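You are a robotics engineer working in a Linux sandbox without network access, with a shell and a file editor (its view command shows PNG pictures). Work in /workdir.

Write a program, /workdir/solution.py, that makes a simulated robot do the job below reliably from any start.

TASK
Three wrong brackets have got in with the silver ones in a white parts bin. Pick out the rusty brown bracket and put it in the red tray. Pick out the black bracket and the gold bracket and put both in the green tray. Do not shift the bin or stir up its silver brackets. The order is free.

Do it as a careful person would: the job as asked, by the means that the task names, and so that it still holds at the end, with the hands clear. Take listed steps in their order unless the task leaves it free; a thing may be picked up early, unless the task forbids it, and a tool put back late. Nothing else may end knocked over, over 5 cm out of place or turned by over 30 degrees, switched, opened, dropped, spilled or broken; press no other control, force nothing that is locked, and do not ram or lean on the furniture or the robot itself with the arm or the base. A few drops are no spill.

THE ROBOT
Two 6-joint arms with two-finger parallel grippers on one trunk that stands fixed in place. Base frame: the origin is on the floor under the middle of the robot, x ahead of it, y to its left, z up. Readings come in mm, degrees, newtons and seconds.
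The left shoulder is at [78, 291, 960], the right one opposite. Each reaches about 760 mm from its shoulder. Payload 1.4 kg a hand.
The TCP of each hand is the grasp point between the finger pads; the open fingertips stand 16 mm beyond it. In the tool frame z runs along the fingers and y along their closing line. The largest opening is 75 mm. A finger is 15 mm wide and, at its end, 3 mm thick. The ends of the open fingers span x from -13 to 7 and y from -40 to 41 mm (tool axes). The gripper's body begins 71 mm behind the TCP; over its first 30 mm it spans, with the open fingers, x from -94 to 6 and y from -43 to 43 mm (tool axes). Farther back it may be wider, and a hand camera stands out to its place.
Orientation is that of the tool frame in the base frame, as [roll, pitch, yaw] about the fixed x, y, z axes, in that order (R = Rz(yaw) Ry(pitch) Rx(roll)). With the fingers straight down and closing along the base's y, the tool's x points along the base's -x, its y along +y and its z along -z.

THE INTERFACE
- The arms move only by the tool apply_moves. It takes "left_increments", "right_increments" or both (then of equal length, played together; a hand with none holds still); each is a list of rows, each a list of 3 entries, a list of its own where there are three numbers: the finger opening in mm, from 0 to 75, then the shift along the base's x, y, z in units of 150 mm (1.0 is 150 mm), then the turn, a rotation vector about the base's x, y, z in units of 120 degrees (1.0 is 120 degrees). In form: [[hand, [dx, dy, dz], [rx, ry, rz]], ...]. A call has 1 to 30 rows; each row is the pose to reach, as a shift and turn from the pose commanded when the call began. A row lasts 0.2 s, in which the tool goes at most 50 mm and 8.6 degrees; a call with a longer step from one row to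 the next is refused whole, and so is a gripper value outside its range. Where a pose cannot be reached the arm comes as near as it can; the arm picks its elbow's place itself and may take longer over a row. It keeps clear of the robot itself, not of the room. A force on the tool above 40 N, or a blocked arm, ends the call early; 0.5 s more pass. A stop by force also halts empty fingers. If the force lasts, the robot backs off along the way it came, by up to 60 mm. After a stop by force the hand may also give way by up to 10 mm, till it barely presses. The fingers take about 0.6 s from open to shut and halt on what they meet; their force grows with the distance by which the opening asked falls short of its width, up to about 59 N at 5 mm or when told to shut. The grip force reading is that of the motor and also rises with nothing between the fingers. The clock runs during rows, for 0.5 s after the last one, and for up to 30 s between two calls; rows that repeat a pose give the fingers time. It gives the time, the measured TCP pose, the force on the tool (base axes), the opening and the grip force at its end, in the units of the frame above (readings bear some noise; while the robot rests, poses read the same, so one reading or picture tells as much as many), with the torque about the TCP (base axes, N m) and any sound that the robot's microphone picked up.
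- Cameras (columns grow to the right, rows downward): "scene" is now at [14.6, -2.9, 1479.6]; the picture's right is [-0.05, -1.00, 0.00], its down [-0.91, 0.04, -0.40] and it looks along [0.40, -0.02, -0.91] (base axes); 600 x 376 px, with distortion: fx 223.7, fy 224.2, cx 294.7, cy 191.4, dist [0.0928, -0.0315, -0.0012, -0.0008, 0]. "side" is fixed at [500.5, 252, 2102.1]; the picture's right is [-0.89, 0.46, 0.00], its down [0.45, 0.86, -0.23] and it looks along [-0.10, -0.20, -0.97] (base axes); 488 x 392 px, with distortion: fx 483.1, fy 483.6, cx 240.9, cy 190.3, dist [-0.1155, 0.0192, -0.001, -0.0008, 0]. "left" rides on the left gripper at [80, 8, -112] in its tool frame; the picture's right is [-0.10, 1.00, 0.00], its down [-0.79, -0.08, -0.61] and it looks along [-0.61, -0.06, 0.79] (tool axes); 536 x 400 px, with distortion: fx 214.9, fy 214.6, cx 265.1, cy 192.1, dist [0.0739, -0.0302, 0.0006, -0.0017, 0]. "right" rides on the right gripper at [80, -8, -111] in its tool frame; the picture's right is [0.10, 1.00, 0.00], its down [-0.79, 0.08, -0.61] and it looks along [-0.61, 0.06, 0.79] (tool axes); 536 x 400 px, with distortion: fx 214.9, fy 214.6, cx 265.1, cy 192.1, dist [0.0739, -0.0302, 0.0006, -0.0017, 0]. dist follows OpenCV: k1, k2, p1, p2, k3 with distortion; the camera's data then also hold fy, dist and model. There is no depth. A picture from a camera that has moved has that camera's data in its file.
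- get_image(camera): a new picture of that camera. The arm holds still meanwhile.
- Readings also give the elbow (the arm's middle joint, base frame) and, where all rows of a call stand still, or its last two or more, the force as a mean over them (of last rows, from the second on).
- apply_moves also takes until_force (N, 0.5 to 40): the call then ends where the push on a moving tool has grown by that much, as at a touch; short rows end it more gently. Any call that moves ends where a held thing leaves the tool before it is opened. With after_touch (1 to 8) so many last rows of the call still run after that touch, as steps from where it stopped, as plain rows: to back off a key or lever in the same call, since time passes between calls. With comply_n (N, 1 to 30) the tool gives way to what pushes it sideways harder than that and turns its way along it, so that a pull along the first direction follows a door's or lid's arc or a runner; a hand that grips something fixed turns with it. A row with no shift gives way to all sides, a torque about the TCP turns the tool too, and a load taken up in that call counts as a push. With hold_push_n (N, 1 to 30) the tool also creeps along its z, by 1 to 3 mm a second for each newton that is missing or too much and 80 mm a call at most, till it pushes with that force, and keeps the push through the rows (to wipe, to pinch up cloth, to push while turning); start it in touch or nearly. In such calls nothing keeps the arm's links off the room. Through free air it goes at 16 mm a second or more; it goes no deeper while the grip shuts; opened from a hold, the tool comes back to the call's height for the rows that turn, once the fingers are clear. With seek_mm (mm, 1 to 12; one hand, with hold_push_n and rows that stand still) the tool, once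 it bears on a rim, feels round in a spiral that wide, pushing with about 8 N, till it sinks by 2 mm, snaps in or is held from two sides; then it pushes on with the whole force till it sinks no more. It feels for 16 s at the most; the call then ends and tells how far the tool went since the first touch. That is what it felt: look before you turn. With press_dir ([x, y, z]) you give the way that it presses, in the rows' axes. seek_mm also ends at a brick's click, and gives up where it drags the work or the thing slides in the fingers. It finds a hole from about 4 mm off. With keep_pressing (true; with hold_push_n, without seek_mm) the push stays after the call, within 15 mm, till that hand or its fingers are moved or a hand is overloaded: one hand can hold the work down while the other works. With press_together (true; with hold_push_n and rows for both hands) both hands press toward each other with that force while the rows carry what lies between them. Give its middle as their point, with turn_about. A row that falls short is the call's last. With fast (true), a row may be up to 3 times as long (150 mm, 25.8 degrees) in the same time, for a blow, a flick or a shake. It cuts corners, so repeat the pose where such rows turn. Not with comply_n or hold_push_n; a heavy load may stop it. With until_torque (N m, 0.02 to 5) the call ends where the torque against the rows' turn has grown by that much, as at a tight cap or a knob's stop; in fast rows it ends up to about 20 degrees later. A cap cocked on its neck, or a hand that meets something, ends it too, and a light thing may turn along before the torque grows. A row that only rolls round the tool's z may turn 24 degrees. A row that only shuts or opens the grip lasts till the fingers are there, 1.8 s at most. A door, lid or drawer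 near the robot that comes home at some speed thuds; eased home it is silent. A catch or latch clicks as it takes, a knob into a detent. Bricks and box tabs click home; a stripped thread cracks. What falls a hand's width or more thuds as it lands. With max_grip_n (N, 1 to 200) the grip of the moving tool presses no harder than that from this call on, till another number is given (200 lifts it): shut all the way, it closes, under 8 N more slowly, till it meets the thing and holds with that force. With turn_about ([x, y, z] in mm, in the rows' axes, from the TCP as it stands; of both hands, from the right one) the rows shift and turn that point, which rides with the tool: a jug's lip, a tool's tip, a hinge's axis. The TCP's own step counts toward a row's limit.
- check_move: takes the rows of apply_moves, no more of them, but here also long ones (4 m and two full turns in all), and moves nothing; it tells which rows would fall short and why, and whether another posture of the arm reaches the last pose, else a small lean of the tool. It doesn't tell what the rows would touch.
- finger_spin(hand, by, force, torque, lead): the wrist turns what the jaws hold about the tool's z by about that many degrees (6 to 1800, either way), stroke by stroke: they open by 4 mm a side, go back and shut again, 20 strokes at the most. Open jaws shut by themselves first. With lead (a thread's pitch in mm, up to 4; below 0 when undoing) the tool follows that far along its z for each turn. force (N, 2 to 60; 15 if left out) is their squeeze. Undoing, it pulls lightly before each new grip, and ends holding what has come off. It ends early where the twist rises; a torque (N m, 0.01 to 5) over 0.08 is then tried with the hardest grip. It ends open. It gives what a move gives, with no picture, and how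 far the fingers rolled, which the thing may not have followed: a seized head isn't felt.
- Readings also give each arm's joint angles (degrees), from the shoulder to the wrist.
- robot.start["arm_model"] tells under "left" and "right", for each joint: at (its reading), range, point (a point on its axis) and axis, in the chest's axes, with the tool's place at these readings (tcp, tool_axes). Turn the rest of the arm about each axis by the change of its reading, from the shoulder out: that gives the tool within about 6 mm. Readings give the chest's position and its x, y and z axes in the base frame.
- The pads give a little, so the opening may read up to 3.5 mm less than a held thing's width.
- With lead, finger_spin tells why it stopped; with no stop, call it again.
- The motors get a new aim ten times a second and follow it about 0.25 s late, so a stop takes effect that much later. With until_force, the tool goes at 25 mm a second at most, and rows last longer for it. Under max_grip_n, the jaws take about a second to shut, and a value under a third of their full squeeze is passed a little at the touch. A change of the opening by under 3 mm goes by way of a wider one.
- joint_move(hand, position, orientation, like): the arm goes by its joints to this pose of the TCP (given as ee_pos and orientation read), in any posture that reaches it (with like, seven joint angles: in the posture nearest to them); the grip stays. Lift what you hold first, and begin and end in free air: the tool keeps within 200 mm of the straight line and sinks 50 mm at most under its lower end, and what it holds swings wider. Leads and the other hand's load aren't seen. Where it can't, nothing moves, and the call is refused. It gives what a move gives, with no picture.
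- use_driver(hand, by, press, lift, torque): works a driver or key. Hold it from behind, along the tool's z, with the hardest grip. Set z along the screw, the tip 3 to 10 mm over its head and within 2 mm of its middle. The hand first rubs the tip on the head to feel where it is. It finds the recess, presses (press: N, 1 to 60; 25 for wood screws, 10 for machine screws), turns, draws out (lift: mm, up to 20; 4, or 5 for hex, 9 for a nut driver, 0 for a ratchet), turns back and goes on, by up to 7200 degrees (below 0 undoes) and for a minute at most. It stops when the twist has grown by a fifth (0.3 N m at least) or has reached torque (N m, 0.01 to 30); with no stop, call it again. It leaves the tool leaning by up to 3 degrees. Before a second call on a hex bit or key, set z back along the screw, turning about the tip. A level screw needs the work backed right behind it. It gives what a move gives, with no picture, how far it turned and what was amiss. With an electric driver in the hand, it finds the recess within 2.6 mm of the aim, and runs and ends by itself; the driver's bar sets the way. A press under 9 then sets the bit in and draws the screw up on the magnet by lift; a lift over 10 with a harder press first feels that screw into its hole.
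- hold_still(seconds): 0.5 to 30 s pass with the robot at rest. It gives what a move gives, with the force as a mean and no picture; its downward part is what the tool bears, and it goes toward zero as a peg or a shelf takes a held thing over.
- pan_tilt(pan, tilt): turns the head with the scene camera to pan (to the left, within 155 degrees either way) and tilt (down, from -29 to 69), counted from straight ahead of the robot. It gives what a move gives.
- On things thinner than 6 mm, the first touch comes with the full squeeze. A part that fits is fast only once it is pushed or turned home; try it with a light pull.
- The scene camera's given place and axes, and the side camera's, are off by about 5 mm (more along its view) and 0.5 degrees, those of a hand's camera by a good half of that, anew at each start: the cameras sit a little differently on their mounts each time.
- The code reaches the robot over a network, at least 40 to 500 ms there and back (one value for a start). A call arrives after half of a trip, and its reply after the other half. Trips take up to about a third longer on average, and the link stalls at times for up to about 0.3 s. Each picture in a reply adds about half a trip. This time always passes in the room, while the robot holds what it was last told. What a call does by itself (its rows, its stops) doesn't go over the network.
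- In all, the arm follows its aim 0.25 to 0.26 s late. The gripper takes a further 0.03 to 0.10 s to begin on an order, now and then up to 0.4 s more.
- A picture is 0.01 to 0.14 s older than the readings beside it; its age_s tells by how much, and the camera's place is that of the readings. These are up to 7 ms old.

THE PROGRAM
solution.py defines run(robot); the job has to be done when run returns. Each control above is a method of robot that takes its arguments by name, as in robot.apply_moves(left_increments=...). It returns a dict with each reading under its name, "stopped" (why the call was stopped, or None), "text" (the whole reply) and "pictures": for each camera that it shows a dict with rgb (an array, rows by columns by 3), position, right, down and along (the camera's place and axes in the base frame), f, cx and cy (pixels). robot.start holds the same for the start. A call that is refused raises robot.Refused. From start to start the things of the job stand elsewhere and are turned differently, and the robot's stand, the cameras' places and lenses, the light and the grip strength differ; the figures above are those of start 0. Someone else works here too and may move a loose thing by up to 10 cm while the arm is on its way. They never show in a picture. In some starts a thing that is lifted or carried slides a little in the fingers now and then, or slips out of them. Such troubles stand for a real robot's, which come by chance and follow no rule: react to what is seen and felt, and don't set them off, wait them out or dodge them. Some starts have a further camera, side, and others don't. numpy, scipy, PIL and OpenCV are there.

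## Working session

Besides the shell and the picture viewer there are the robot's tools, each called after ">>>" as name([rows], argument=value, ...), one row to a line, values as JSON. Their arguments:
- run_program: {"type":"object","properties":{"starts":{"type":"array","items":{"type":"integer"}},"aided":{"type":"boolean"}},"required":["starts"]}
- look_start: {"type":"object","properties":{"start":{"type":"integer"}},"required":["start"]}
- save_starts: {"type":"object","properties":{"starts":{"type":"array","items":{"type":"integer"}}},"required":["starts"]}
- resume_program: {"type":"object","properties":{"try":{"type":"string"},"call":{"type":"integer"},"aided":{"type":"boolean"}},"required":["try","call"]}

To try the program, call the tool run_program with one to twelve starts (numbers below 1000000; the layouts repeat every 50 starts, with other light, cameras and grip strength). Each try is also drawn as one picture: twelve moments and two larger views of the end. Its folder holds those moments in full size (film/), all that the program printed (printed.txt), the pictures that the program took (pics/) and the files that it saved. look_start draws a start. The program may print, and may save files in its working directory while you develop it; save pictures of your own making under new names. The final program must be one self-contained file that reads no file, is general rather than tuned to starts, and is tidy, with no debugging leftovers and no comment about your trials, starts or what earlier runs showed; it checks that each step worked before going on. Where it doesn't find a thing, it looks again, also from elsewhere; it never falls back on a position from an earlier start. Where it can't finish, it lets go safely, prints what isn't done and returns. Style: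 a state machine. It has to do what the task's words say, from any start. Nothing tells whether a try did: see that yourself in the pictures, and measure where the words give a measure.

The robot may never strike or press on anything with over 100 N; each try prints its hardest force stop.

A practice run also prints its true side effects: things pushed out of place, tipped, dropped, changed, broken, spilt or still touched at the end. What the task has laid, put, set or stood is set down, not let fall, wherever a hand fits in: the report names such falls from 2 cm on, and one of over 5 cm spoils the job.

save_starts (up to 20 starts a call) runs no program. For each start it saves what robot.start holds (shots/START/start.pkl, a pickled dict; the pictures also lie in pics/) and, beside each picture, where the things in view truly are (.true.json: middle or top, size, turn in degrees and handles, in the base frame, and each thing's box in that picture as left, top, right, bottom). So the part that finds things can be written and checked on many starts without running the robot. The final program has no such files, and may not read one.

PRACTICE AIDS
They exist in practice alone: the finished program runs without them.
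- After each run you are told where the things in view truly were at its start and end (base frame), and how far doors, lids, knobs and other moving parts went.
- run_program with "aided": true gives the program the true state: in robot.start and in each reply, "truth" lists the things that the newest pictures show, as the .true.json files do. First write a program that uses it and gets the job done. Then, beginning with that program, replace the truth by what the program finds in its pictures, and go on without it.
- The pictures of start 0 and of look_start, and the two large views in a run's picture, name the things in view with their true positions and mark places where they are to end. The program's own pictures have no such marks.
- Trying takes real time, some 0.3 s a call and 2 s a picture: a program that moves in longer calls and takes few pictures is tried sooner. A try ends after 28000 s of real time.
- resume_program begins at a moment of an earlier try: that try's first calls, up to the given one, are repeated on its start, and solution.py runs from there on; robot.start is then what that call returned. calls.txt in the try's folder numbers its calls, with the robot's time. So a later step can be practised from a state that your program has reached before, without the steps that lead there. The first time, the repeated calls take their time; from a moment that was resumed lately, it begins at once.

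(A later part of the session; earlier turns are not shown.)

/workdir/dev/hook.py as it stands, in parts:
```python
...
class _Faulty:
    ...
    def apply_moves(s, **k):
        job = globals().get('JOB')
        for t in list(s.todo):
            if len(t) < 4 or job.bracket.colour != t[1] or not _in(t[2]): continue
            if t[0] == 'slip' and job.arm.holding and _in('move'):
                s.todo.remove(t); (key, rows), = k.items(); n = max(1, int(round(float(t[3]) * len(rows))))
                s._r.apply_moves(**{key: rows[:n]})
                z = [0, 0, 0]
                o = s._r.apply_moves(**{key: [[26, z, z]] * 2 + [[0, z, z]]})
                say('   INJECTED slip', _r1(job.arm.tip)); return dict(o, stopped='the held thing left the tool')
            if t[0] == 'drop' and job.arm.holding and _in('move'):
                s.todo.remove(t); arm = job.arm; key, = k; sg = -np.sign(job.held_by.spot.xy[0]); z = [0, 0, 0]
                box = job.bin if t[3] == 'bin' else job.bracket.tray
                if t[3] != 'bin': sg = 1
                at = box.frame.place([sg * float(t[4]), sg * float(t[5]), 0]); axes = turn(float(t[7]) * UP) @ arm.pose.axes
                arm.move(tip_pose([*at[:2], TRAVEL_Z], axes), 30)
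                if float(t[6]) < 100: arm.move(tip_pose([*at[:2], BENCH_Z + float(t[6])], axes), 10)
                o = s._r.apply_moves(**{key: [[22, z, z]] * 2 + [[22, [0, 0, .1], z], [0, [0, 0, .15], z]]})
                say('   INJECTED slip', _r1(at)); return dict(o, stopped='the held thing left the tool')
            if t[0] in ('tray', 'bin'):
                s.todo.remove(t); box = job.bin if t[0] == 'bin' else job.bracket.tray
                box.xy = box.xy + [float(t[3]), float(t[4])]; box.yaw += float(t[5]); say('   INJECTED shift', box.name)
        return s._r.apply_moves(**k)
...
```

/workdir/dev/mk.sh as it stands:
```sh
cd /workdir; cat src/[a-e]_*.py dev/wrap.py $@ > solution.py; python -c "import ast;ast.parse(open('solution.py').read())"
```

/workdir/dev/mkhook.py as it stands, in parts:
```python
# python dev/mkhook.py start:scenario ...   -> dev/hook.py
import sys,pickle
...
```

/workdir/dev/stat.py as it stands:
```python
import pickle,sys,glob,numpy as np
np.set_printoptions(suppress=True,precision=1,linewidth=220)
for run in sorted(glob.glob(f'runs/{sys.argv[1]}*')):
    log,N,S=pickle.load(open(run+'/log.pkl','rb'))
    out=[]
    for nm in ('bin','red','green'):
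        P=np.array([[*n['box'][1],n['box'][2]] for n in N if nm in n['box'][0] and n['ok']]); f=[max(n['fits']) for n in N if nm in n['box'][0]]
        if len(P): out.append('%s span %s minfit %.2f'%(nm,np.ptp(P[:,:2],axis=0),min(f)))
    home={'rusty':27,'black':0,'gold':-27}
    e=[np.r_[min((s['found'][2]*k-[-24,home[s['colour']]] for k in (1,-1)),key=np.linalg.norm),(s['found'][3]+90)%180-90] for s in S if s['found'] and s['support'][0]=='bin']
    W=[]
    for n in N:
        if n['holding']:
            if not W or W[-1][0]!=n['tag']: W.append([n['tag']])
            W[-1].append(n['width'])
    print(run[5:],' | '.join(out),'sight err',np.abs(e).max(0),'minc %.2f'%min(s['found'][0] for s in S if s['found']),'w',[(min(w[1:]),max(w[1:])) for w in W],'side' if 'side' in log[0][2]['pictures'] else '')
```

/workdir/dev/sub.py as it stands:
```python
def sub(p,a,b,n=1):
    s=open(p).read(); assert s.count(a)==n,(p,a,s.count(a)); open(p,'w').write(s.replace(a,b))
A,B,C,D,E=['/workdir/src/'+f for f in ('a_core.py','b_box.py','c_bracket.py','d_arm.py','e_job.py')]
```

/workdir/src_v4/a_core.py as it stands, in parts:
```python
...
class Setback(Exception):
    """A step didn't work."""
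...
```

>>> run_program(starts=[5028,6037,7001,8012,9023,10034,11005,12016,13027,14038,15009,16020])

```text
start 5028: the program ran to its end; ended at 188 s after 96 calls; force stops 0; side effects: none; picture: runs/022_start5028/film.png
truly, at the start (base frame, mm): black bracket middle [287.0, 315.0, 824.0], turned 45.0 degrees; pass tray middle [136.0, 537.0, 794.0], turned -118.0 degrees; yellow zinc bracket middle [306.0, 296.0, 824.0], turned 45.0 degrees; rusty bracket middle [268.0, 334.0, 824.0], turned 45.0 degrees; reject tray middle [409.0, 93.0, 794.0], turned 132.0 degrees; steel bracket middle [334.0, 334.0, 829.0], turned -162.0 degrees; steel bracket middle [336.0, 333.0, 829.0], turned -162.0 degrees; steel bracket middle [327.0, 345.0, 827.0], turned -150.0 degrees; steel bracket middle [322.0, 339.0, 824.0], turned 162.0 degrees; steel bracket middle [346.0, 350.0, 831.0], turned 130.0 degrees; steel bracket middle [349.0, 322.0, 826.0], turned 32.0 degrees; steel bracket middle [324.0, 361.0, 826.0], turned -48.0 degrees; steel bracket middle [309.0, 366.0, 824.0], turned -138.0 degrees; steel bracket middle [350.0, 325.0, 824.0], turned 34.0 degrees; steel bracket middle [295.0, 376.0, 824.0], turned -134.0 degrees; white parts bin middle [304.0, 332.0, 813.0], turned -45.0 degrees
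truly, at the end (base frame, mm): black bracket middle [147.0, 554.0, 788.0], turned 77.0 degrees; pass tray middle [136.0, 537.0, 794.0], turned -118.0 degrees; yellow zinc bracket middle [123.0, 516.0, 788.0], turned 78.0 degrees; rusty bracket middle [408.0, 95.0, 788.0], turned -30.0 degrees; reject tray middle [409.0, 93.0, 794.0], turned 132.0 degrees; steel bracket middle [295.0, 376.0, 824.0], turned -134.0 degrees; steel bracket middle [309.0, 366.0, 824.0], turned -138.0 degrees; steel bracket middle [325.0, 361.0, 826.0], turned -48.0 degrees; steel bracket middle [327.0, 345.0, 827.0], turned -150.0 degrees; steel bracket middle [346.0, 350.0, 831.0], turned 131.0 degrees; white parts bin middle [304.0, 332.0, 813.0], turned -45.0 degrees; steel bracket middle [349.0, 322.0, 826.0], turned 32.0 degrees; steel bracket middle [246.0, 633.0, 784.0], turned 19.0 degrees; steel bracket middle [336.0, 619.0, 784.0], turned -40.0 degrees; steel bracket middle [198.0, 680.0, 783.0], turned 53.0 degrees; steel bracket middle [357.0, 711.0, 784.0], turned -30.0 degrees
truly, parts that move: right cupboard left door turns from 0 (shut) to 100 (open) degrees: 0 at the start, 0 to 0 on the way, 0 at the end
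calls 97 cpu 27 done [True, True, True]

start 6037: the program ran to its end; ended at 180 s after 99 calls; force stops 0; side effects: none; picture: runs/022_start6037/film.png
truly, at the start (base frame, mm): black bracket middle [376.0, 20.0, 824.0], turned 0.0 degrees; pass tray middle [385.0, 279.0, 794.0], turned 30.0 degrees; yellow zinc bracket middle [376.0, -7.0, 824.0], turned 0.0 degrees; rusty bracket middle [376.0, 47.0, 824.0], turned 0.0 degrees; reject tray middle [305.0, -116.0, 794.0], turned 155.0 degrees; steel bracket middle [424.0, -19.0, 826.0], turned -13.0 degrees; steel bracket middle [427.0, -18.0, 824.0], turned -11.0 degrees; steel bracket middle [423.0, -2.0, 829.0], turned 153.0 degrees; steel bracket middle [422.0, 1.0, 829.0], turned 153.0 degrees; steel bracket middle [417.0, 12.0, 824.0], turned 117.0 degrees; steel bracket middle [425.0, 12.0, 827.0], turned 165.0 degrees; steel bracket middle [442.0, 3.0, 831.0], turned 85.0 degrees; white parts bin middle [400.0, 20.0, 813.0], turned -90.0 degrees; steel bracket middle [435.0, 26.0, 826.0], turned -93.0 degrees; steel bracket middle [424.0, 57.0, 824.0], turned -179.0 degrees; steel bracket middle [428.0, 41.0, 824.0], turned 177.0 degrees
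truly, at the end (base frame, mm): black bracket middle [405.0, 289.0, 789.0], turned -45.0 degrees; pass tray middle [385.0, 279.0, 794.0], turned 30.0 degrees; yellow zinc bracket middle [364.0, 266.0, 788.0], turned -5.0 degrees; rusty bracket middle [304.0, -117.0, 788.0], turned 58.0 degrees; reject tray middle [305.0, -116.0, 794.0], turned 155.0 degrees; pocket tray middle [582.0, 480.0, 784.0], turned -90.0 degrees; steel bracket middle [571.0, 340.0, 783.0], turned 8.0 degrees; steel bracket middle [571.0, 274.0, 784.0], turned -26.0 degrees; lamp plug middle [564.0, -694.0, 832.0], turned 180.0 degrees
truly, parts that move: sample button slides from 0 (shut) to 2 (open) mm: -0 at the start, -0 to -0 on the way, -0 at the end
calls 100 cpu 29 done [True, True, True]

start 7001: the program ran to its end; ended at 178 s after 100 calls; force stops 0; side effects: none; picture: runs/022_start7001/film.png
truly, at the start (base frame, mm): black bracket middle [426.0, 70.0, 824.0], turned 0.0 degrees; pass tray middle [466.0, 313.0, 794.0], turned -46.0 degrees; yellow zinc bracket middle [426.0, 43.0, 824.0], turned 0.0 degrees; rusty bracket middle [426.0, 97.0, 824.0], turned 0.0 degrees; reject tray middle [511.0, -165.0, 794.0], turned 83.0 degrees; steel bracket middle [474.0, 31.0, 826.0], turned -13.0 degrees; steel bracket middle [473.0, 48.0, 829.0], turned 153.0 degrees; steel bracket middle [472.0, 51.0, 829.0], turned 153.0 degrees; steel bracket middle [474.0, 107.0, 824.0], turned -179.0 degrees; steel bracket middle [477.0, 32.0, 824.0], turned -11.0 degrees; steel bracket middle [467.0, 62.0, 824.0], turned 117.0 degrees; white parts bin middle [450.0, 70.0, 813.0], turned -90.0 degrees; steel bracket middle [475.0, 62.0, 827.0], turned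 165.0 degrees; steel bracket middle [478.0, 91.0, 824.0], turned 177.0 degrees; steel bracket middle [492.0, 53.0, 831.0], turned 85.0 degrees; steel bracket middle [485.0, 76.0, 826.0], turned -93.0 degrees
truly, at the end (base frame, mm): black bracket middle [480.0, 297.0, 788.0], turned 22.0 degrees; pass tray middle [466.0, 313.0, 794.0], turned -46.0 degrees; yellow zinc bracket middle [448.0, 325.0, 789.0], turned 1.0 degrees; rusty bracket middle [511.0, -166.0, 788.0], turned -4.0 degrees; reject tray middle [511.0, -165.0, 794.0], turned 83.0 degrees
truly, parts that move: lamp button slides from 0 (shut) to 2 (open) mm: -0 at the start, -0 to -0 on the way, -0 at the end
calls 101 cpu 30 done [True, True, True]

start 8012: the program ran to its end; ended at 207 s after 103 calls; force stops 0; side effects: none; picture: runs/022_start8012/film.png
truly, at the start (base frame, mm): black bracket middle [426.0, 70.0, 824.0], turned 0.0 degrees; pass tray middle [423.0, 289.0, 794.0], turned 112.0 degrees; yellow zinc bracket middle [426.0, 43.0, 824.0], turned 0.0 degrees; rusty bracket middle [426.0, 97.0, 824.0], turned 0.0 degrees; reject tray middle [493.0, -125.0, 794.0], turned 21.0 degrees; steel bracket middle [474.0, 107.0, 824.0], turned -179.0 degrees; steel bracket middle [478.0, 91.0, 824.0], turned 177.0 degrees; white parts bin middle [450.0, 70.0, 813.0], turned -90.0 degrees; steel bracket middle [467.0, 62.0, 824.0], turned 117.0 degrees; steel bracket middle [475.0, 62.0, 827.0], turned 165.0 degrees; steel bracket middle [472.0, 51.0, 829.0], turned 153.0 degrees; steel bracket middle [485.0, 76.0, 826.0], turned -93.0 degrees; steel bracket middle [473.0, 48.0, 829.0], turned 153.0 degrees; steel bracket middle [492.0, 53.0, 831.0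], turned 85.0 degrees; steel bracket middle [474.0, 31.0, 826.0], turned -13.0 degrees; steel bracket middle [477.0, 32.0, 824.0], turned -11.0 degrees
truly, at the end (base frame, mm): black bracket middle [434.0, 267.0, 789.0], turned 1.0 degrees; pass tray middle [423.0, 289.0, 794.0], turned 112.0 degrees; yellow zinc bracket middle [408.0, 307.0, 788.0], turned -2.0 degrees; rusty bracket middle [492.0, -126.0, 788.0], turned 19.0 degrees; reject tray middle [493.0, -125.0, 794.0], turned 21.0 degrees
calls 104 cpu 31 done [True, True, True]

start 9023: the program ran to its end; ended at 175 s after 96 calls; force stops 0; side effects: none; picture: runs/022_start9023/film.png
truly, at the start (base frame, mm): black bracket middle [426.0, 20.0, 824.0], turned 0.0 degrees; pass tray middle [397.0, 228.0, 794.0], turned -6.0 degrees; yellow zinc bracket middle [426.0, -7.0, 824.0], turned 0.0 degrees; rusty bracket middle [426.0, 47.0, 824.0], turned 0.0 degrees; reject tray middle [434.0, -147.0, 794.0], turned -172.0 degrees; steel bracket middle [474.0, 57.0, 824.0], turned -179.0 degrees; steel bracket middle [478.0, 41.0, 824.0], turned 177.0 degrees; white parts bin middle [450.0, 20.0, 813.0], turned -90.0 degrees; steel bracket middle [467.0, 12.0, 824.0], turned 117.0 degrees; steel bracket middle [475.0, 12.0, 827.0], turned 165.0 degrees; steel bracket middle [485.0, 26.0, 826.0], turned -93.0 degrees; steel bracket middle [472.0, 1.0, 829.0], turned 153.0 degrees; steel bracket middle [473.0, -2.0, 829.0], turned 153.0 degrees; steel bracket middle [474.0, -19.0, 826.0], turned -13.0 degrees; steel bracket middle [492.0, 3.0, 831.0], turned 85.0 degrees; steel bracket middle [477.0, -18.0, 824.0], turned -11.0 degrees
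truly, at the end (base frame, mm): black bracket middle [418.0, 225.0, 788.0], turned -11.0 degrees; pass tray middle [397.0, 228.0, 794.0], turned -6.0 degrees; yellow zinc bracket middle [374.0, 231.0, 788.0], turned -13.0 degrees; rusty bracket middle [431.0, -149.0, 788.0], turned 22.0 degrees; reject tray middle [434.0, -147.0, 794.0], turned -172.0 degrees
calls 97 cpu 30 done [True, True, True]

start 10034: the program ran to its end; ended at 193 s after 101 calls; force stops 0; side effects: none; picture: runs/022_start10034/film.png
truly, at the start (base frame, mm): black bracket middle [476.0, -30.0, 824.0], turned 0.0 degrees; pass tray middle [522.0, 152.0, 794.0], turned -146.0 degrees; yellow zinc bracket middle [476.0, -57.0, 824.0], turned 0.0 degrees; rusty bracket middle [476.0, -3.0, 824.0], turned 0.0 degrees; reject tray middle [496.0, -262.0, 794.0], turned -62.0 degrees; steel bracket middle [524.0, -69.0, 826.0], turned -13.0 degrees; steel bracket middle [523.0, -52.0, 829.0], turned 153.0 degrees; steel bracket middle [522.0, -49.0, 829.0], turned 153.0 degrees; steel bracket middle [524.0, 7.0, 824.0], turned -179.0 degrees; white parts bin middle [500.0, -30.0, 813.0], turned -90.0 degrees; steel bracket middle [517.0, -38.0, 824.0], turned 117.0 degrees; steel bracket middle [525.0, -38.0, 827.0], turned 165.0 degrees; steel bracket middle [528.0, -9.0, 824.0], turned 177.0 degrees; steel bracket middle [542.0, -47.0, 831.0], turned 85.0 degrees; steel bracket middle [535.0, -24.0, 826.0], turned -93.0 degrees
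truly, at the end (base frame, mm): black bracket middle [505.0, 140.0, 788.0], turned -58.0 degrees; pass tray middle [522.0, 152.0, 794.0], turned -146.0 degrees; yellow zinc bracket middle [544.0, 162.0, 788.0], turned -15.0 degrees; rusty bracket middle [495.0, -263.0, 788.0], turned 22.0 degrees; reject tray middle [496.0, -262.0, 794.0], turned -62.0 degrees
truly, parts that move: lamp button slides from 0 (shut) to 2 (open) mm: -0 at the start, -0 to -0 on the way, -0 at the end
calls 102 cpu 31 done [True, True, True]

start 11005: the program ran to its end; ended at 190 s after 112 calls; force stops 0; side effects: none; picture: runs/022_start11005/film.png
truly, at the start (base frame, mm): black bracket middle [526.0, 20.0, 824.0], turned 0.0 degrees; pass tray middle [642.0, 174.0, 794.0], turned -35.0 degrees; yellow zinc bracket middle [526.0, -7.0, 824.0], turned 0.0 degrees; rusty bracket middle [526.0, 47.0, 824.0], turned 0.0 degrees; reject tray middle [448.0, -213.0, 794.0], turned -150.0 degrees; white parts bin middle [550.0, 20.0, 813.0], turned -90.0 degrees; steel bracket middle [574.0, 57.0, 824.0], turned -179.0 degrees; steel bracket middle [567.0, 12.0, 824.0], turned 117.0 degrees; steel bracket middle [574.0, -19.0, 826.0], turned -13.0 degrees; steel bracket middle [572.0, 1.0, 829.0], turned 153.0 degrees; steel bracket middle [573.0, -2.0, 829.0], turned 153.0 degrees; steel bracket middle [578.0, 41.0, 824.0], turned 177.0 degrees; steel bracket middle [575.0, 12.0, 827.0], turned 165.0 degrees; steel bracket middle [585.0, 26.0, 826.0], turned -93.0 degrees; steel bracket middle [592.0, 3.0, 831.0], turned 85.0 degrees
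truly, at the end (base frame, mm): black bracket middle [668.0, 164.0, 788.0], turned -34.0 degrees; pass tray middle [642.0, 174.0, 794.0], turned -35.0 degrees; yellow zinc bracket middle [626.0, 180.0, 789.0], turned -35.0 degrees; rusty bracket middle [449.0, -217.0, 788.0], turned 11.0 degrees; reject tray middle [448.0, -213.0, 794.0], turned -150.0 degrees
truly, parts that move: lamp button slides from 0 (shut) to 2 (open) mm: -0 at the start, -0 to -0 on the way, -0 at the end; right cupboard left door turns from 0 (shut) to 100 (open) degrees: 0 at the start, 0 to 0 on the way, 0 at the end
calls 113 cpu 40 done [True, True, True]

start 12016: the program ran to its end; ended at 180 s after 104 calls; force stops 0; side effects: none; picture: runs/022_start12016/film.png
truly, at the start (base frame, mm): black bracket middle [426.0, 70.0, 824.0], turned 0.0 degrees; pass tray middle [401.0, 321.0, 794.0], turned 2.0 degrees; yellow zinc bracket middle [426.0, 43.0, 824.0], turned 0.0 degrees; rusty bracket middle [426.0, 97.0, 824.0], turned 0.0 degrees; reject tray middle [537.0, -88.0, 794.0], turned 127.0 degrees; steel bracket middle [474.0, 107.0, 824.0], turned -179.0 degrees; steel bracket middle [478.0, 91.0, 824.0], turned 177.0 degrees; white parts bin middle [450.0, 70.0, 813.0], turned -90.0 degrees; steel bracket middle [467.0, 62.0, 824.0], turned 117.0 degrees; steel bracket middle [475.0, 62.0, 827.0], turned 165.0 degrees; steel bracket middle [472.0, 51.0, 829.0], turned 153.0 degrees; steel bracket middle [485.0, 76.0, 826.0], turned -93.0 degrees; steel bracket middle [474.0, 31.0, 826.0], turned -13.0 degrees; steel bracket middle [477.0, 32.0, 824.0], turned -11.0 degrees; steel bracket middle [492.0, 53.0, 831.0], turned 85.0 degrees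; steel bracket middle [621.0, 324.0, 784.0], turned -26.0 degrees
truly, at the end (base frame, mm): black bracket middle [425.0, 322.0, 789.0], turned 5.0 degrees; pass tray middle [401.0, 321.0, 794.0], turned 2.0 degrees; yellow zinc bracket middle [378.0, 320.0, 788.0], turned 5.0 degrees; rusty bracket middle [537.0, -91.0, 788.0], turned 41.0 degrees; reject tray middle [537.0, -88.0, 794.0], turned 127.0 degrees
calls 105 cpu 32 done [True, True, True]

start 13027: the program ran to its end; ended at 221 s after 105 calls; force stops 0; side effects: none; picture: runs/022_start13027/film.png
truly, at the start (base frame, mm): black bracket middle [476.0, 70.0, 824.0], turned 0.0 degrees; pass tray middle [413.0, 273.0, 794.0], turned -130.0 degrees; yellow zinc bracket middle [476.0, 43.0, 824.0], turned 0.0 degrees; rusty bracket middle [476.0, 97.0, 824.0], turned 0.0 degrees; reject tray middle [459.0, -188.0, 794.0], turned -166.0 degrees; steel bracket middle [524.0, 107.0, 824.0], turned -179.0 degrees; white parts bin middle [500.0, 70.0, 813.0], turned -90.0 degrees; steel bracket middle [528.0, 91.0, 824.0], turned 177.0 degrees; steel bracket middle [517.0, 62.0, 824.0], turned 117.0 degrees; steel bracket middle [525.0, 62.0, 827.0], turned 165.0 degrees; steel bracket middle [522.0, 51.0, 829.0], turned 153.0 degrees; steel bracket middle [523.0, 48.0, 829.0], turned 153.0 degrees; steel bracket middle [535.0, 76.0, 826.0], turned -93.0 degrees; steel bracket middle [524.0, 31.0, 826.0], turned -13.0 degrees; steel bracket middle [542.0, 53.0, 831.0], turned 85.0 degrees
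truly, at the end (base frame, mm): black bracket middle [425.0, 290.0, 788.0], turned -20.0 degrees; pass tray middle [413.0, 273.0, 794.0], turned -130.0 degrees; yellow zinc bracket middle [393.0, 261.0, 788.0], turned -5.0 degrees; rusty bracket middle [457.0, -189.0, 788.0], turned 14.0 degrees; reject tray middle [459.0, -188.0, 794.0], turned -166.0 degrees
truly, parts that move: lamp button slides from 0 (shut) to 2 (open) mm: -0 at the start, -0 to -0 on the way, -0 at the end
calls 106 cpu 35 done [True, True, True]

start 14038: the program ran to its end; ended at 177 s after 93 calls; force stops 0; side effects: none; picture: runs/022_start14038/film.png
truly, at the start (base frame, mm): black bracket middle [376.0, -30.0, 824.0], turned 0.0 degrees; pass tray middle [453.0, 127.0, 794.0], turned 52.0 degrees; yellow zinc bracket middle [376.0, -57.0, 824.0], turned 0.0 degrees; rusty bracket middle [376.0, -3.0, 824.0], turned 0.0 degrees; reject tray middle [495.0, -192.0, 794.0], turned -105.0 degrees; steel bracket middle [424.0, -69.0, 826.0], turned -13.0 degrees; steel bracket middle [423.0, -52.0, 829.0], turned 153.0 degrees; steel bracket middle [422.0, -49.0, 829.0], turned 153.0 degrees; steel bracket middle [427.0, -68.0, 824.0], turned -11.0 degrees; steel bracket middle [417.0, -38.0, 824.0], turned 117.0 degrees; steel bracket middle [425.0, -38.0, 827.0], turned 165.0 degrees; steel bracket middle [442.0, -47.0, 831.0], turned 85.0 degrees; white parts bin middle [400.0, -30.0, 813.0], turned -90.0 degrees; steel bracket middle [435.0, -24.0, 826.0], turned -93.0 degrees; steel bracket middle [428.0, -9.0, 824.0], turned 177.0 degrees; steel bracket middle [424.0, 7.0, 824.0], turned -179.0 degrees
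truly, at the end (base frame, mm): black bracket middle [436.0, 114.0, 788.0], turned -20.0 degrees; pass tray middle [453.0, 127.0, 794.0], turned 52.0 degrees; yellow zinc bracket middle [468.0, 143.0, 789.0], turned -22.0 degrees; rusty bracket middle [496.0, -192.0, 789.0], turned -5.0 degrees; reject tray middle [495.0, -192.0, 794.0], turned -105.0 degrees; sample button middle [553.0, 605.0, 821.0], slid to -0.0 (shut 0.0, open 2.0); pocket tray middle [582.0, 430.0, 784.0], turned -90.0 degrees; tare button middle [553.0, 655.0, 821.0], slid to -0.0 (shut 0.0, open 2.0); scale power button middle [553.0, 699.0, 821.0], slid to -0.0 (shut 0.0, open 2.0); steel bracket middle [571.0, 290.0, 783.0], turned 8.0 degrees
truly, parts that move: sample button slides from 0 (shut) to 2 (open) mm: -0 at the start, -0 to -0 on the way, -0 at the end; tare button slides from 0 (shut) to 2 (open) mm: -0 at the start, -0 to -0 on the way, -0 at the end; scale power button slides from 0 (shut) to 2 (open) mm: -0 at the start, -0 to -0 on the way, -0 at the end; lamp button slides from 0 (shut) to 2 (open) mm: -0 at the start, -0 to -0 on the way, -0 at the end
calls 94 cpu 29 done [True, True, True]

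start 15009: the program ran to its end; ended at 176 s after 103 calls; force stops 0; side effects: none; picture: runs/022_start15009/film.png
truly, at the start (base frame, mm): black bracket middle [426.0, 70.0, 824.0], turned 0.0 degrees; pass tray middle [474.0, 277.0, 794.0], turned -167.0 degrees; yellow zinc bracket middle [426.0, 43.0, 824.0], turned 0.0 degrees; rusty bracket middle [426.0, 97.0, 824.0], turned 0.0 degrees; reject tray middle [517.0, -186.0, 794.0], turned 112.0 degrees; steel bracket middle [474.0, 107.0, 824.0], turned -179.0 degrees; steel bracket middle [478.0, 91.0, 824.0], turned 177.0 degrees; white parts bin middle [450.0, 70.0, 813.0], turned -90.0 degrees; steel bracket middle [467.0, 62.0, 824.0], turned 117.0 degrees; steel bracket middle [475.0, 62.0, 827.0], turned 165.0 degrees; steel bracket middle [472.0, 51.0, 829.0], turned 153.0 degrees; steel bracket middle [485.0, 76.0, 826.0], turned -93.0 degrees; steel bracket middle [473.0, 48.0, 829.0], turned 153.0 degrees; steel bracket middle [474.0, 31.0, 826.0], turned -13.0 degrees; steel bracket middle [492.0, 53.0, 831.0], turned 85.0 degrees; steel bracket middle [477.0, 32.0, 824.0], turned -11.0 degrees
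truly, at the end (base frame, mm): black bracket middle [497.0, 275.0, 789.0], turned -1.0 degrees; pass tray middle [474.0, 277.0, 794.0], turned -167.0 degrees; yellow zinc bracket middle [453.0, 272.0, 788.0], turned -4.0 degrees; rusty bracket middle [522.0, -182.0, 788.0], turned 15.0 degrees; reject tray middle [517.0, -186.0, 794.0], turned 112.0 degrees
truly, parts that move: lamp button slides from 0 (shut) to 2 (open) mm: -0 at the start, -0 to -0 on the way, -0 at the end
calls 104 cpu 33 done [True, True, True]

start 16020: the program ran to its end; ended at 170 s after 92 calls; force stops 0; side effects: none; picture: runs/022_start16020/film.png
truly, at the start (base frame, mm): black bracket middle [426.0, 20.0, 824.0], turned 0.0 degrees; pass tray middle [501.0, 253.0, 794.0], turned 32.0 degrees; yellow zinc bracket middle [426.0, -7.0, 824.0], turned 0.0 degrees; rusty bracket middle [426.0, 47.0, 824.0], turned 0.0 degrees; reject tray middle [362.0, -201.0, 794.0], turned 145.0 degrees; steel bracket middle [474.0, -19.0, 826.0], turned -13.0 degrees; steel bracket middle [474.0, 57.0, 824.0], turned -179.0 degrees; steel bracket middle [477.0, -18.0, 824.0], turned -11.0 degrees; steel bracket middle [473.0, -2.0, 829.0], turned 153.0 degrees; steel bracket middle [472.0, 1.0, 829.0], turned 153.0 degrees; steel bracket middle [478.0, 41.0, 824.0], turned 177.0 degrees; steel bracket middle [467.0, 12.0, 824.0], turned 117.0 degrees; steel bracket middle [475.0, 12.0, 827.0], turned 165.0 degrees; white parts bin middle [450.0, 20.0, 813.0], turned -90.0 degrees; steel bracket middle [492.0, 3.0, 831.0], turned 85.0 degrees; steel bracket middle [485.0, 26.0, 826.0], turned -93.0 degrees
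truly, at the end (base frame, mm): black bracket middle [518.0, 269.0, 788.0], turned -47.0 degrees; pass tray middle [501.0, 253.0, 794.0], turned 32.0 degrees; yellow zinc bracket middle [478.0, 246.0, 788.0], turned -8.0 degrees; rusty bracket middle [363.0, -200.0, 789.0], turned 57.0 degrees; reject tray middle [362.0, -201.0, 794.0], turned 145.0 degrees
calls 93 cpu 28 done [True, True, True]
```

```bash
cd /workdir; export PYTHONPATH=$PYTHONPATH:dev; python dev/stat.py 022 | cut -c1-200; grep -h -E "SETBACK|STOP|SOUND|REFUSED" runs/022_*/trace.txt | cut -c1-160 | sort | uniq -c | sort -rn | head -20
```

```text
022_start10034 bin span [ 6.7 11.7] minfit 0.77 | red span [0.4 3.2] minfit 0.89 | green span [2.8 3.7] minfit 0.79 sight err [5.7 0.7 3.5] minc 0.77 w [(13.5, 13.5), (13.8, 13.8), (13.4, 13.4)] side
022_start11005 bin span [5.6 4.4] minfit 0.82 | red span [1.8 2.3] minfit 0.86 | green span [4.5 6.2] minfit 0.77 sight err [1.3 0.6 2.5] minc 0.74 w [(13.3, 13.3), (13.2, 13.2), (13.2, 13.2)] side
022_start12016 bin span [ 4.  17.7] minfit 0.86 | red span [2.3 3.6] minfit 0.96 | green span [2.7 3.4] minfit 0.87 sight err [2.3 0.6 2.7] minc 0.83 w [(13.4, 13.4), (13.3, 13.3), (13.4, 13.4)] side
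022_start13027 bin span [ 7.4 14.1] minfit 0.80 | red span [4.7 3.6] minfit 0.85 | green span [3.4 4. ] minfit 0.88 sight err [1.5 0.5 2.9] minc 0.77 w [(13.6, 13.6), (13.6, 13.6), (13.4, 13.5)] side
022_start14038 bin span [3.6 5.2] minfit 0.91 | red span [0.8 2.4] minfit 0.97 | green span [3.1 4.4] minfit 0.96 sight err [3.6 0.9 2.2] minc 0.75 w [(13.5, 13.5), (13.5, 13.5), (13.3, 13.3)] side
022_start15009 bin span [ 8.6 10. ] minfit 0.85 | red span [3.2 4.3] minfit 0.84 | green span [2.6 4. ] minfit 0.82 sight err [2.8 0.4 4.9] minc 0.76 w [(13.5, 13.5), (13.7, 13.7), (13.3, 13.3)] side
022_start16020 bin span [4.3 8. ] minfit 0.84 | red span [2. 2.] minfit 0.95 | green span [3.  3.5] minfit 0.80 sight err [4.9 0.6 2.8] minc 0.56 w [(13.3, 13.3), (13.8, 13.8), (13.7, 13.7)] side
022_start5028 bin span [4.1 3.6] minfit 0.91 | red span [1.3 1.3] minfit 0.88 | green span [2.8 3.1] minfit 0.74 sight err [9.5 0.7 5.2] minc 0.77 w [(13.7, 13.7), (13.5, 13.5), (13.3, 13.3)] side
022_start6037 bin span [ 3.1 20.4] minfit 0.93 | red span [3.2 2.2] minfit 0.91 | green span [2.9 4. ] minfit 0.90 sight err [4.2 0.7 3.2] minc 0.78 w [(13.4, 13.4), (13.5, 13.5), (13.6, 13.6)] side
022_start7001 bin span [10.2 15.8] minfit 0.87 | red span [1.9 2.9] minfit 0.95 | green span [1.1 5.4] minfit 0.88 sight err [1.4 0.6 2.5] minc 0.80 w [(13.1, 13.1), (13.7, 13.7), (13.6, 13.6)] side
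022_start8012 bin span [10.9 27.6] minfit 0.85 | red span [1.6 3.6] minfit 0.91 | green span [5.3 2.5] minfit 0.77 sight err [6.4 0.7 3.3] minc 0.75 w [(13.6, 13.6), (13.5, 13.5), (13.5, 13.5)] side
022_start9023 bin span [8.5 6.5] minfit 0.84 | red span [1.8 3.8] minfit 0.80 | green span [2.  3.5] minfit 0.90 sight err [4.9 0.5 3.8] minc 0.82 w [(13.6, 13.6), (13.6, 13.6), (13.5, 13.5)] side
```

```bash
cd /workdir; export PYTHONPATH=$PYTHONPATH:dev; python - <<'EOF'
from sub import *
sub('dev/mkhook.py', "            if t[0] in ('tray', 'bin'):", "            if t[0] == 'refuse': raise Setback('injected refusal')\n            if t[0] in ('tray', 'bin'):")
EOF
python dev/mkhook.py 4:drop,rusty,carry,bin,-20,-84,108,0 5:slip,gold,grip,0.6 6:slip,rusty,carry,0.5 7:slip,black,lower,0.5 8:tray,gold,carry,70,60,30 9:refuse,black,lower,0 11:drop,rusty,carry,bin,25,-20,108,0 12:drop,gold,carry,bin,-20,86,108,0 && sh dev/mk.sh dev/hook.py
```

```text
(no output)
```

>>> run_program(starts=[4,5,6,7,8,9,11,12], aided=true)

```text
start 4: the program ran to its end; ended at 448 s after 244 calls; force stops 0; side effects: none; picture: runs/023_start4/film.png
truly, at the start (base frame, mm): black bracket middle [426.0, 20.0, 824.0], turned 0.0 degrees; pass tray middle [379.0, 201.0, 794.0], turned -144.0 degrees; yellow zinc bracket middle [426.0, -7.0, 824.0], turned 0.0 degrees; rusty bracket middle [426.0, 47.0, 824.0], turned 0.0 degrees; reject tray middle [479.0, -135.0, 794.0], turned -130.0 degrees; steel bracket middle [474.0, 57.0, 824.0], turned -179.0 degrees; steel bracket middle [474.0, -19.0, 826.0], turned -13.0 degrees; steel bracket middle [478.0, 41.0, 824.0], turned 177.0 degrees; steel bracket middle [473.0, -2.0, 829.0], turned 153.0 degrees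; steel bracket middle [472.0, 1.0, 829.0], turned 153.0 degrees; steel bracket middle [477.0, -18.0, 824.0], turned -11.0 degrees; steel bracket middle [467.0, 12.0, 824.0], turned 117.0 degrees; white parts bin middle [450.0, 20.0, 813.0], turned -90.0 degrees; steel bracket middle [475.0, 12.0, 827.0], turned 165.0 degrees; steel bracket middle [485.0, 26.0, 826.0], turned -93.0 degrees; steel bracket middle [492.0, 3.0, 831.0], turned 85.0 degrees
truly, at the end (base frame, mm): black bracket middle [398.0, 213.0, 789.0], turned -38.0 degrees; pass tray middle [379.0, 201.0, 794.0], turned -144.0 degrees; yellow zinc bracket middle [358.0, 194.0, 788.0], turned -19.0 degrees; rusty bracket middle [428.0, -32.0, 785.0], turned 0.0 degrees; reject tray middle [479.0, -135.0, 794.0], turned -130.0 degrees
scenario [['drop', 'rusty', 'carry', 'bin', '-20', '-84', '108', '0']]
SETBACK 24 carry rusty the right arm stopped short (the held thing left the tool)
SETBACK 50 grip rusty the grip missed
SETBACK 66 descend rusty the hand didn't get down to its goal
SETBACK 92 grip rusty the grip missed
SETBACK 106 approach rusty the right arm can't grip it
SETBACK 184 look_out rusty the left arm didn't find it
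Not done: the rusty bracket is not known to be in the red tray. the left arm didn't find it
calls 245 cpu 97 done [True, True, False]

start 5: the program ran to its end; ended at 236 s after 129 calls; force stops 0; side effects: none; picture: runs/023_start5/film.png
truly, at the start (base frame, mm): black bracket middle [526.0, 20.0, 824.0], turned 0.0 degrees; pass tray middle [642.0, 174.0, 794.0], turned -35.0 degrees; yellow zinc bracket middle [526.0, -7.0, 824.0], turned 0.0 degrees; rusty bracket middle [526.0, 47.0, 824.0], turned 0.0 degrees; reject tray middle [448.0, -213.0, 794.0], turned -150.0 degrees; steel bracket middle [574.0, 57.0, 824.0], turned -179.0 degrees; white parts bin middle [550.0, 20.0, 813.0], turned -90.0 degrees; steel bracket middle [578.0, 41.0, 824.0], turned 177.0 degrees; steel bracket middle [567.0, 12.0, 824.0], turned 117.0 degrees; steel bracket middle [575.0, 12.0, 827.0], turned 165.0 degrees; steel bracket middle [585.0, 26.0, 826.0], turned -93.0 degrees; steel bracket middle [573.0, -2.0, 829.0], turned 153.0 degrees; steel bracket middle [574.0, -19.0, 826.0], turned -13.0 degrees; steel bracket middle [592.0, 3.0, 831.0], turned 85.0 degrees
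truly, at the end (base frame, mm): black bracket middle [629.0, 186.0, 788.0], turned -35.0 degrees; pass tray middle [642.0, 174.0, 794.0], turned -35.0 degrees; yellow zinc bracket middle [670.0, 162.0, 789.0], turned -9.0 degrees; rusty bracket middle [448.0, -218.0, 788.0], turned 13.0 degrees; reject tray middle [448.0, -213.0, 794.0], turned -150.0 degrees
truly, parts that move: right cupboard left door turns from 0 (shut) to 100 (open) degrees: 0 at the start, 0 to 0 on the way, 0 at the end
scenario [['slip', 'gold', 'grip', '0.6']]
SETBACK 54 grip gold the left arm stopped short (the held thing left the tool)
calls 129 cpu 40 done [True, True, True]

start 6: the program ran to its end; ended at 226 s after 147 calls; force stops 0; side effects: none; picture: runs/023_start6/film.png
truly, at the start (base frame, mm): black bracket middle [426.0, 20.0, 824.0], turned 0.0 degrees; pass tray middle [470.0, 308.0, 794.0], turned 102.0 degrees; yellow zinc bracket middle [426.0, -7.0, 824.0], turned 0.0 degrees; rusty bracket middle [426.0, 47.0, 824.0], turned 0.0 degrees; reject tray middle [437.0, -139.0, 794.0], turned -73.0 degrees; steel bracket middle [474.0, -19.0, 826.0], turned -13.0 degrees; steel bracket middle [472.0, 1.0, 829.0], turned 153.0 degrees; steel bracket middle [473.0, -2.0, 829.0], turned 153.0 degrees; steel bracket middle [467.0, 12.0, 824.0], turned 117.0 degrees; white parts bin middle [450.0, 20.0, 813.0], turned -90.0 degrees; steel bracket middle [475.0, 12.0, 827.0], turned 165.0 degrees; steel bracket middle [474.0, 57.0, 824.0], turned -179.0 degrees; steel bracket middle [492.0, 3.0, 831.0], turned 85.0 degrees; steel bracket middle [478.0, 41.0, 824.0], turned 177.0 degrees; steel bracket middle [485.0, 26.0, 826.0], turned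 -93.0 degrees; steel bracket middle [621.0, 274.0, 784.0], turned -26.0 degrees
truly, at the end (base frame, mm): black bracket middle [463.0, 329.0, 788.0], turned 19.0 degrees; pass tray middle [470.0, 308.0, 794.0], turned 102.0 degrees; yellow zinc bracket middle [470.0, 286.0, 789.0], turned -2.0 degrees; rusty bracket middle [437.0, -139.0, 788.0], turned 23.0 degrees; reject tray middle [437.0, -139.0, 794.0], turned -73.0 degrees
scenario [['slip', 'rusty', 'carry', '0.5']]
SETBACK 28 carry rusty the right arm stopped short (the held thing left the tool)
SETBACK 51 grip rusty the grip missed
calls 147 cpu 36 done [True, True, True]

start 7: the program ran to its end; ended at 215 s after 123 calls; force stops 0; side effects: none; picture: runs/023_start7/film.png
truly, at the start (base frame, mm): black bracket middle [476.0, 20.0, 824.0], turned 0.0 degrees; pass tray middle [494.0, 182.0, 794.0], turned -174.0 degrees; yellow zinc bracket middle [476.0, -7.0, 824.0], turned 0.0 degrees; rusty bracket middle [476.0, 47.0, 824.0], turned 0.0 degrees; reject tray middle [461.0, -119.0, 794.0], turned -101.0 degrees; steel bracket middle [524.0, 57.0, 824.0], turned -179.0 degrees; white parts bin middle [500.0, 20.0, 813.0], turned -90.0 degrees; steel bracket middle [528.0, 41.0, 824.0], turned 177.0 degrees; steel bracket middle [517.0, 12.0, 824.0], turned 117.0 degrees; steel bracket middle [525.0, 12.0, 827.0], turned 165.0 degrees; steel bracket middle [522.0, 1.0, 829.0], turned 153.0 degrees; steel bracket middle [535.0, 26.0, 826.0], turned -93.0 degrees; steel bracket middle [523.0, -2.0, 829.0], turned 153.0 degrees; steel bracket middle [524.0, -19.0, 826.0], turned -13.0 degrees; steel bracket middle [542.0, 3.0, 831.0], turned 85.0 degrees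; steel bracket middle [527.0, -18.0, 824.0], turned -11.0 degrees
truly, at the end (base frame, mm): black bracket middle [468.0, 175.0, 788.0], turned -11.0 degrees; pass tray middle [493.0, 177.0, 794.0], turned -173.0 degrees; yellow zinc bracket middle [516.0, 179.0, 788.0], turned 4.0 degrees; rusty bracket middle [469.0, -121.0, 788.0], turned 22.0 degrees; reject tray middle [461.0, -119.0, 794.0], turned -101.0 degrees
scenario [['slip', 'black', 'lower', '0.5']]
SETBACK 87 lower black the left arm stopped short (the held thing left the tool)
calls 123 cpu 31 done [True, True, True]

start 8: the program ran to its end; ended at 187 s after 101 calls; force stops 0; side effects: none; picture: runs/023_start8/film.png
truly, at the start (base frame, mm): black bracket middle [526.0, 20.0, 824.0], turned 0.0 degrees; pass tray middle [471.0, 257.0, 794.0], turned 136.0 degrees; yellow zinc bracket middle [526.0, -7.0, 824.0], turned 0.0 degrees; rusty bracket middle [526.0, 47.0, 824.0], turned 0.0 degrees; reject tray middle [474.0, -217.0, 794.0], turned -113.0 degrees; steel bracket middle [574.0, 57.0, 824.0], turned -179.0 degrees; white parts bin middle [550.0, 20.0, 813.0], turned -90.0 degrees; steel bracket middle [574.0, -19.0, 826.0], turned -13.0 degrees; steel bracket middle [573.0, -2.0, 829.0], turned 153.0 degrees; steel bracket middle [567.0, 12.0, 824.0], turned 117.0 degrees; steel bracket middle [578.0, 41.0, 824.0], turned 177.0 degrees; steel bracket middle [575.0, 12.0, 827.0], turned 165.0 degrees; steel bracket middle [585.0, 26.0, 826.0], turned -93.0 degrees; steel bracket middle [592.0, 3.0, 831.0], turned 85.0 degrees
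truly, at the end (base frame, mm): black bracket middle [454.0, 273.0, 788.0], turned -6.0 degrees; pass tray middle [471.0, 257.0, 794.0], turned 136.0 degrees; yellow zinc bracket middle [489.0, 245.0, 788.0], turned -3.0 degrees; rusty bracket middle [479.0, -222.0, 788.0], turned -11.0 degrees; reject tray middle [474.0, -217.0, 794.0], turned -113.0 degrees
truly, parts that move: right cupboard left door turns from 0 (shut) to 100 (open) degrees: 0 at the start, 0 to 0 on the way, 0 at the end
scenario [['tray', 'gold', 'carry', '70', '60', '30']]
calls 102 cpu 30 done [True, True, True]

start 9: the program ran to its end; ended at 205 s after 141 calls; force stops 0; side effects: none; picture: runs/023_start9/film.png
truly, at the start (base frame, mm): black bracket middle [426.0, 70.0, 824.0], turned 0.0 degrees; pass tray middle [474.0, 277.0, 794.0], turned -167.0 degrees; yellow zinc bracket middle [426.0, 43.0, 824.0], turned 0.0 degrees; rusty bracket middle [426.0, 97.0, 824.0], turned 0.0 degrees; reject tray middle [517.0, -186.0, 794.0], turned 112.0 degrees; steel bracket middle [474.0, 107.0, 824.0], turned -179.0 degrees; steel bracket middle [478.0, 91.0, 824.0], turned 177.0 degrees; white parts bin middle [450.0, 70.0, 813.0], turned -90.0 degrees; steel bracket middle [467.0, 62.0, 824.0], turned 117.0 degrees; steel bracket middle [475.0, 62.0, 827.0], turned 165.0 degrees; steel bracket middle [473.0, 48.0, 829.0], turned 153.0 degrees; steel bracket middle [485.0, 76.0, 826.0], turned -93.0 degrees; steel bracket middle [474.0, 31.0, 826.0], turned -13.0 degrees; steel bracket middle [492.0, 53.0, 831.0], turned 85.0 degrees; steel bracket middle [621.0, 324.0, 784.0], turned -26.0 degrees; steel bracket middle [675.0, 250.0, 784.0], turned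 -85.0 degrees
truly, at the end (base frame, mm): black bracket middle [334.0, 52.0, 784.0], turned -43.0 degrees; pass tray middle [474.0, 277.0, 794.0], turned -167.0 degrees; yellow zinc bracket middle [452.0, 272.0, 788.0], turned -3.0 degrees; rusty bracket middle [521.0, -184.0, 788.0], turned 12.0 degrees; reject tray middle [517.0, -186.0, 794.0], turned 112.0 degrees
truly, parts that move: lamp button slides from 0 (shut) to 2 (open) mm: -0 at the start, -0 to -0 on the way, -0 at the end
scenario [['refuse', 'black', 'lower', '0']]
SETBACK 88 lower black injected refusal
SETBACK 92 lower black injected refusal
SETBACK 96 lower black injected refusal
SETBACK 100 lower black injected refusal
SETBACK 104 lower black injected refusal
SETBACK 108 lower black injected refusal
SETBACK 112 lower black injected refusal
SETBACK 116 lower black injected refusal
SETBACK 120 lower black injected refusal
SETBACK 124 lower black injected refusal
SETBACK 128 lower black injected refusal
SETBACK 132 lower black injected refusal
SETBACK 136 lower black injected refusal
Not done: the black bracket is not known to be in the green tray. injected refusal
calls 142 cpu 36 done [True, True, False]

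start 11: the program ran to its end; ended at 557 s after 281 calls; force stops 0; side effects: near bracket was pushed out of place; picture: runs/023_start11/film.png
truly, at the start (base frame, mm): black bracket middle [426.0, 20.0, 824.0], turned 0.0 degrees; pass tray middle [473.0, 290.0, 794.0], turned 110.0 degrees; yellow zinc bracket middle [426.0, -7.0, 824.0], turned 0.0 degrees; rusty bracket middle [426.0, 47.0, 824.0], turned 0.0 degrees; reject tray middle [495.0, -135.0, 794.0], turned -76.0 degrees; steel bracket middle [474.0, 57.0, 824.0], turned -179.0 degrees; steel bracket middle [478.0, 41.0, 824.0], turned 177.0 degrees; steel bracket middle [474.0, -19.0, 826.0], turned -13.0 degrees; steel bracket middle [473.0, -2.0, 829.0], turned 153.0 degrees; steel bracket middle [472.0, 1.0, 829.0], turned 153.0 degrees; white parts bin middle [450.0, 20.0, 813.0], turned -90.0 degrees; steel bracket middle [475.0, 12.0, 827.0], turned 165.0 degrees; steel bracket middle [485.0, 26.0, 826.0], turned -93.0 degrees; steel bracket middle [492.0, 3.0, 831.0], turned 85.0 degrees; steel bracket middle [621.0, 274.0, 784.0], turned -26.0 degrees; steel bracket middle [621.0, 340.0, 783.0], turned 8.0 degrees
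truly, at the end (base frame, mm): black bracket middle [481.0, 270.0, 788.0], turned 16.0 degrees; pass tray middle [473.0, 290.0, 794.0], turned 110.0 degrees; yellow zinc bracket middle [460.0, 310.0, 788.0], turned -1.0 degrees; rusty bracket middle [471.0, 16.0, 835.0], turned -1.0 degrees; reject tray middle [499.0, -134.0, 794.0], turned -76.0 degrees
truly, parts that move: lamp button slides from 0 (shut) to 2 (open) mm: -0 at the start, -0 to -0 on the way, -0 at the end
scenario [['drop', 'rusty', 'carry', 'bin', '25', '-20', '108', '0']]
SETBACK 24 carry rusty the right arm stopped short (the held thing left the tool)
SETBACK 81 approach rusty the hand didn't get over its goal
SETBACK 99 descend rusty it had moved
SETBACK 169 look_out rusty the right arm didn't find it
SETBACK 175 inspect rusty the red tray was not where it had been seen
SETBACK 189 inspect rusty the red tray was not where it had been seen
SETBACK 197 inspect rusty the red tray was not where it had been seen
SETBACK 212 inspect rusty the red tray was not where it had been seen
SETBACK 223 inspect rusty the red tray was not where it had been seen
Not done: the rusty bracket is not known to be in the red tray. the red tray was not where it had been seen
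calls 282 cpu 86 done [True, True, False]

start 12: the program ran to its end; ended at 416 s after 229 calls; force stops 0; side effects: none; picture: runs/023_start12/film.png
truly, at the start (base frame, mm): black bracket middle [426.0, 70.0, 824.0], turned 0.0 degrees; pass tray middle [423.0, 289.0, 794.0], turned 112.0 degrees; yellow zinc bracket middle [426.0, 43.0, 824.0], turned 0.0 degrees; rusty bracket middle [426.0, 97.0, 824.0], turned 0.0 degrees; reject tray middle [493.0, -125.0, 794.0], turned 21.0 degrees; steel bracket middle [474.0, 107.0, 824.0], turned -179.0 degrees; steel bracket middle [478.0, 91.0, 824.0], turned 177.0 degrees; white parts bin middle [450.0, 70.0, 813.0], turned -90.0 degrees; steel bracket middle [467.0, 62.0, 824.0], turned 117.0 degrees; steel bracket middle [475.0, 62.0, 827.0], turned 165.0 degrees; steel bracket middle [485.0, 76.0, 826.0], turned -93.0 degrees; steel bracket middle [473.0, 48.0, 829.0], turned 153.0 degrees; steel bracket middle [474.0, 31.0, 826.0], turned -13.0 degrees; steel bracket middle [492.0, 53.0, 831.0], turned 85.0 degrees; steel bracket middle [621.0, 324.0, 784.0], turned -26.0 degrees; steel bracket middle [675.0, 250.0, 784.0], turned -85.0 degrees
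truly, at the end (base frame, mm): black bracket middle [423.0, 287.0, 789.0], turned 18.0 degrees; pass tray middle [423.0, 289.0, 794.0], turned 112.0 degrees; yellow zinc bracket middle [448.0, 123.0, 784.0], turned -1.0 degrees; rusty bracket middle [493.0, -125.0, 788.0], turned 22.0 degrees; reject tray middle [493.0, -125.0, 794.0], turned 21.0 degrees
scenario [['drop', 'gold', 'carry', 'bin', '-20', '86', '108', '0']]
SETBACK 59 carry gold the left arm stopped short (the held thing left the tool)
SETBACK 79 grip gold the grip missed
SETBACK 92 descend gold the hand didn't get down to its goal
SETBACK 105 descend gold the hand didn't get down to its goal
SETBACK 118 descend gold the hand didn't get down to its goal
SETBACK 131 descend gold the hand didn't get down to its goal
SETBACK 154 grip gold the grip missed
SETBACK 165 approach gold the left arm can't grip it
SETBACK 192 inspect gold the green tray was not where it had been seen
Not done: the gold bracket is not known to be in the green tray. the green tray was not where it had been seen
calls 230 cpu 85 done [True, False, True]
```

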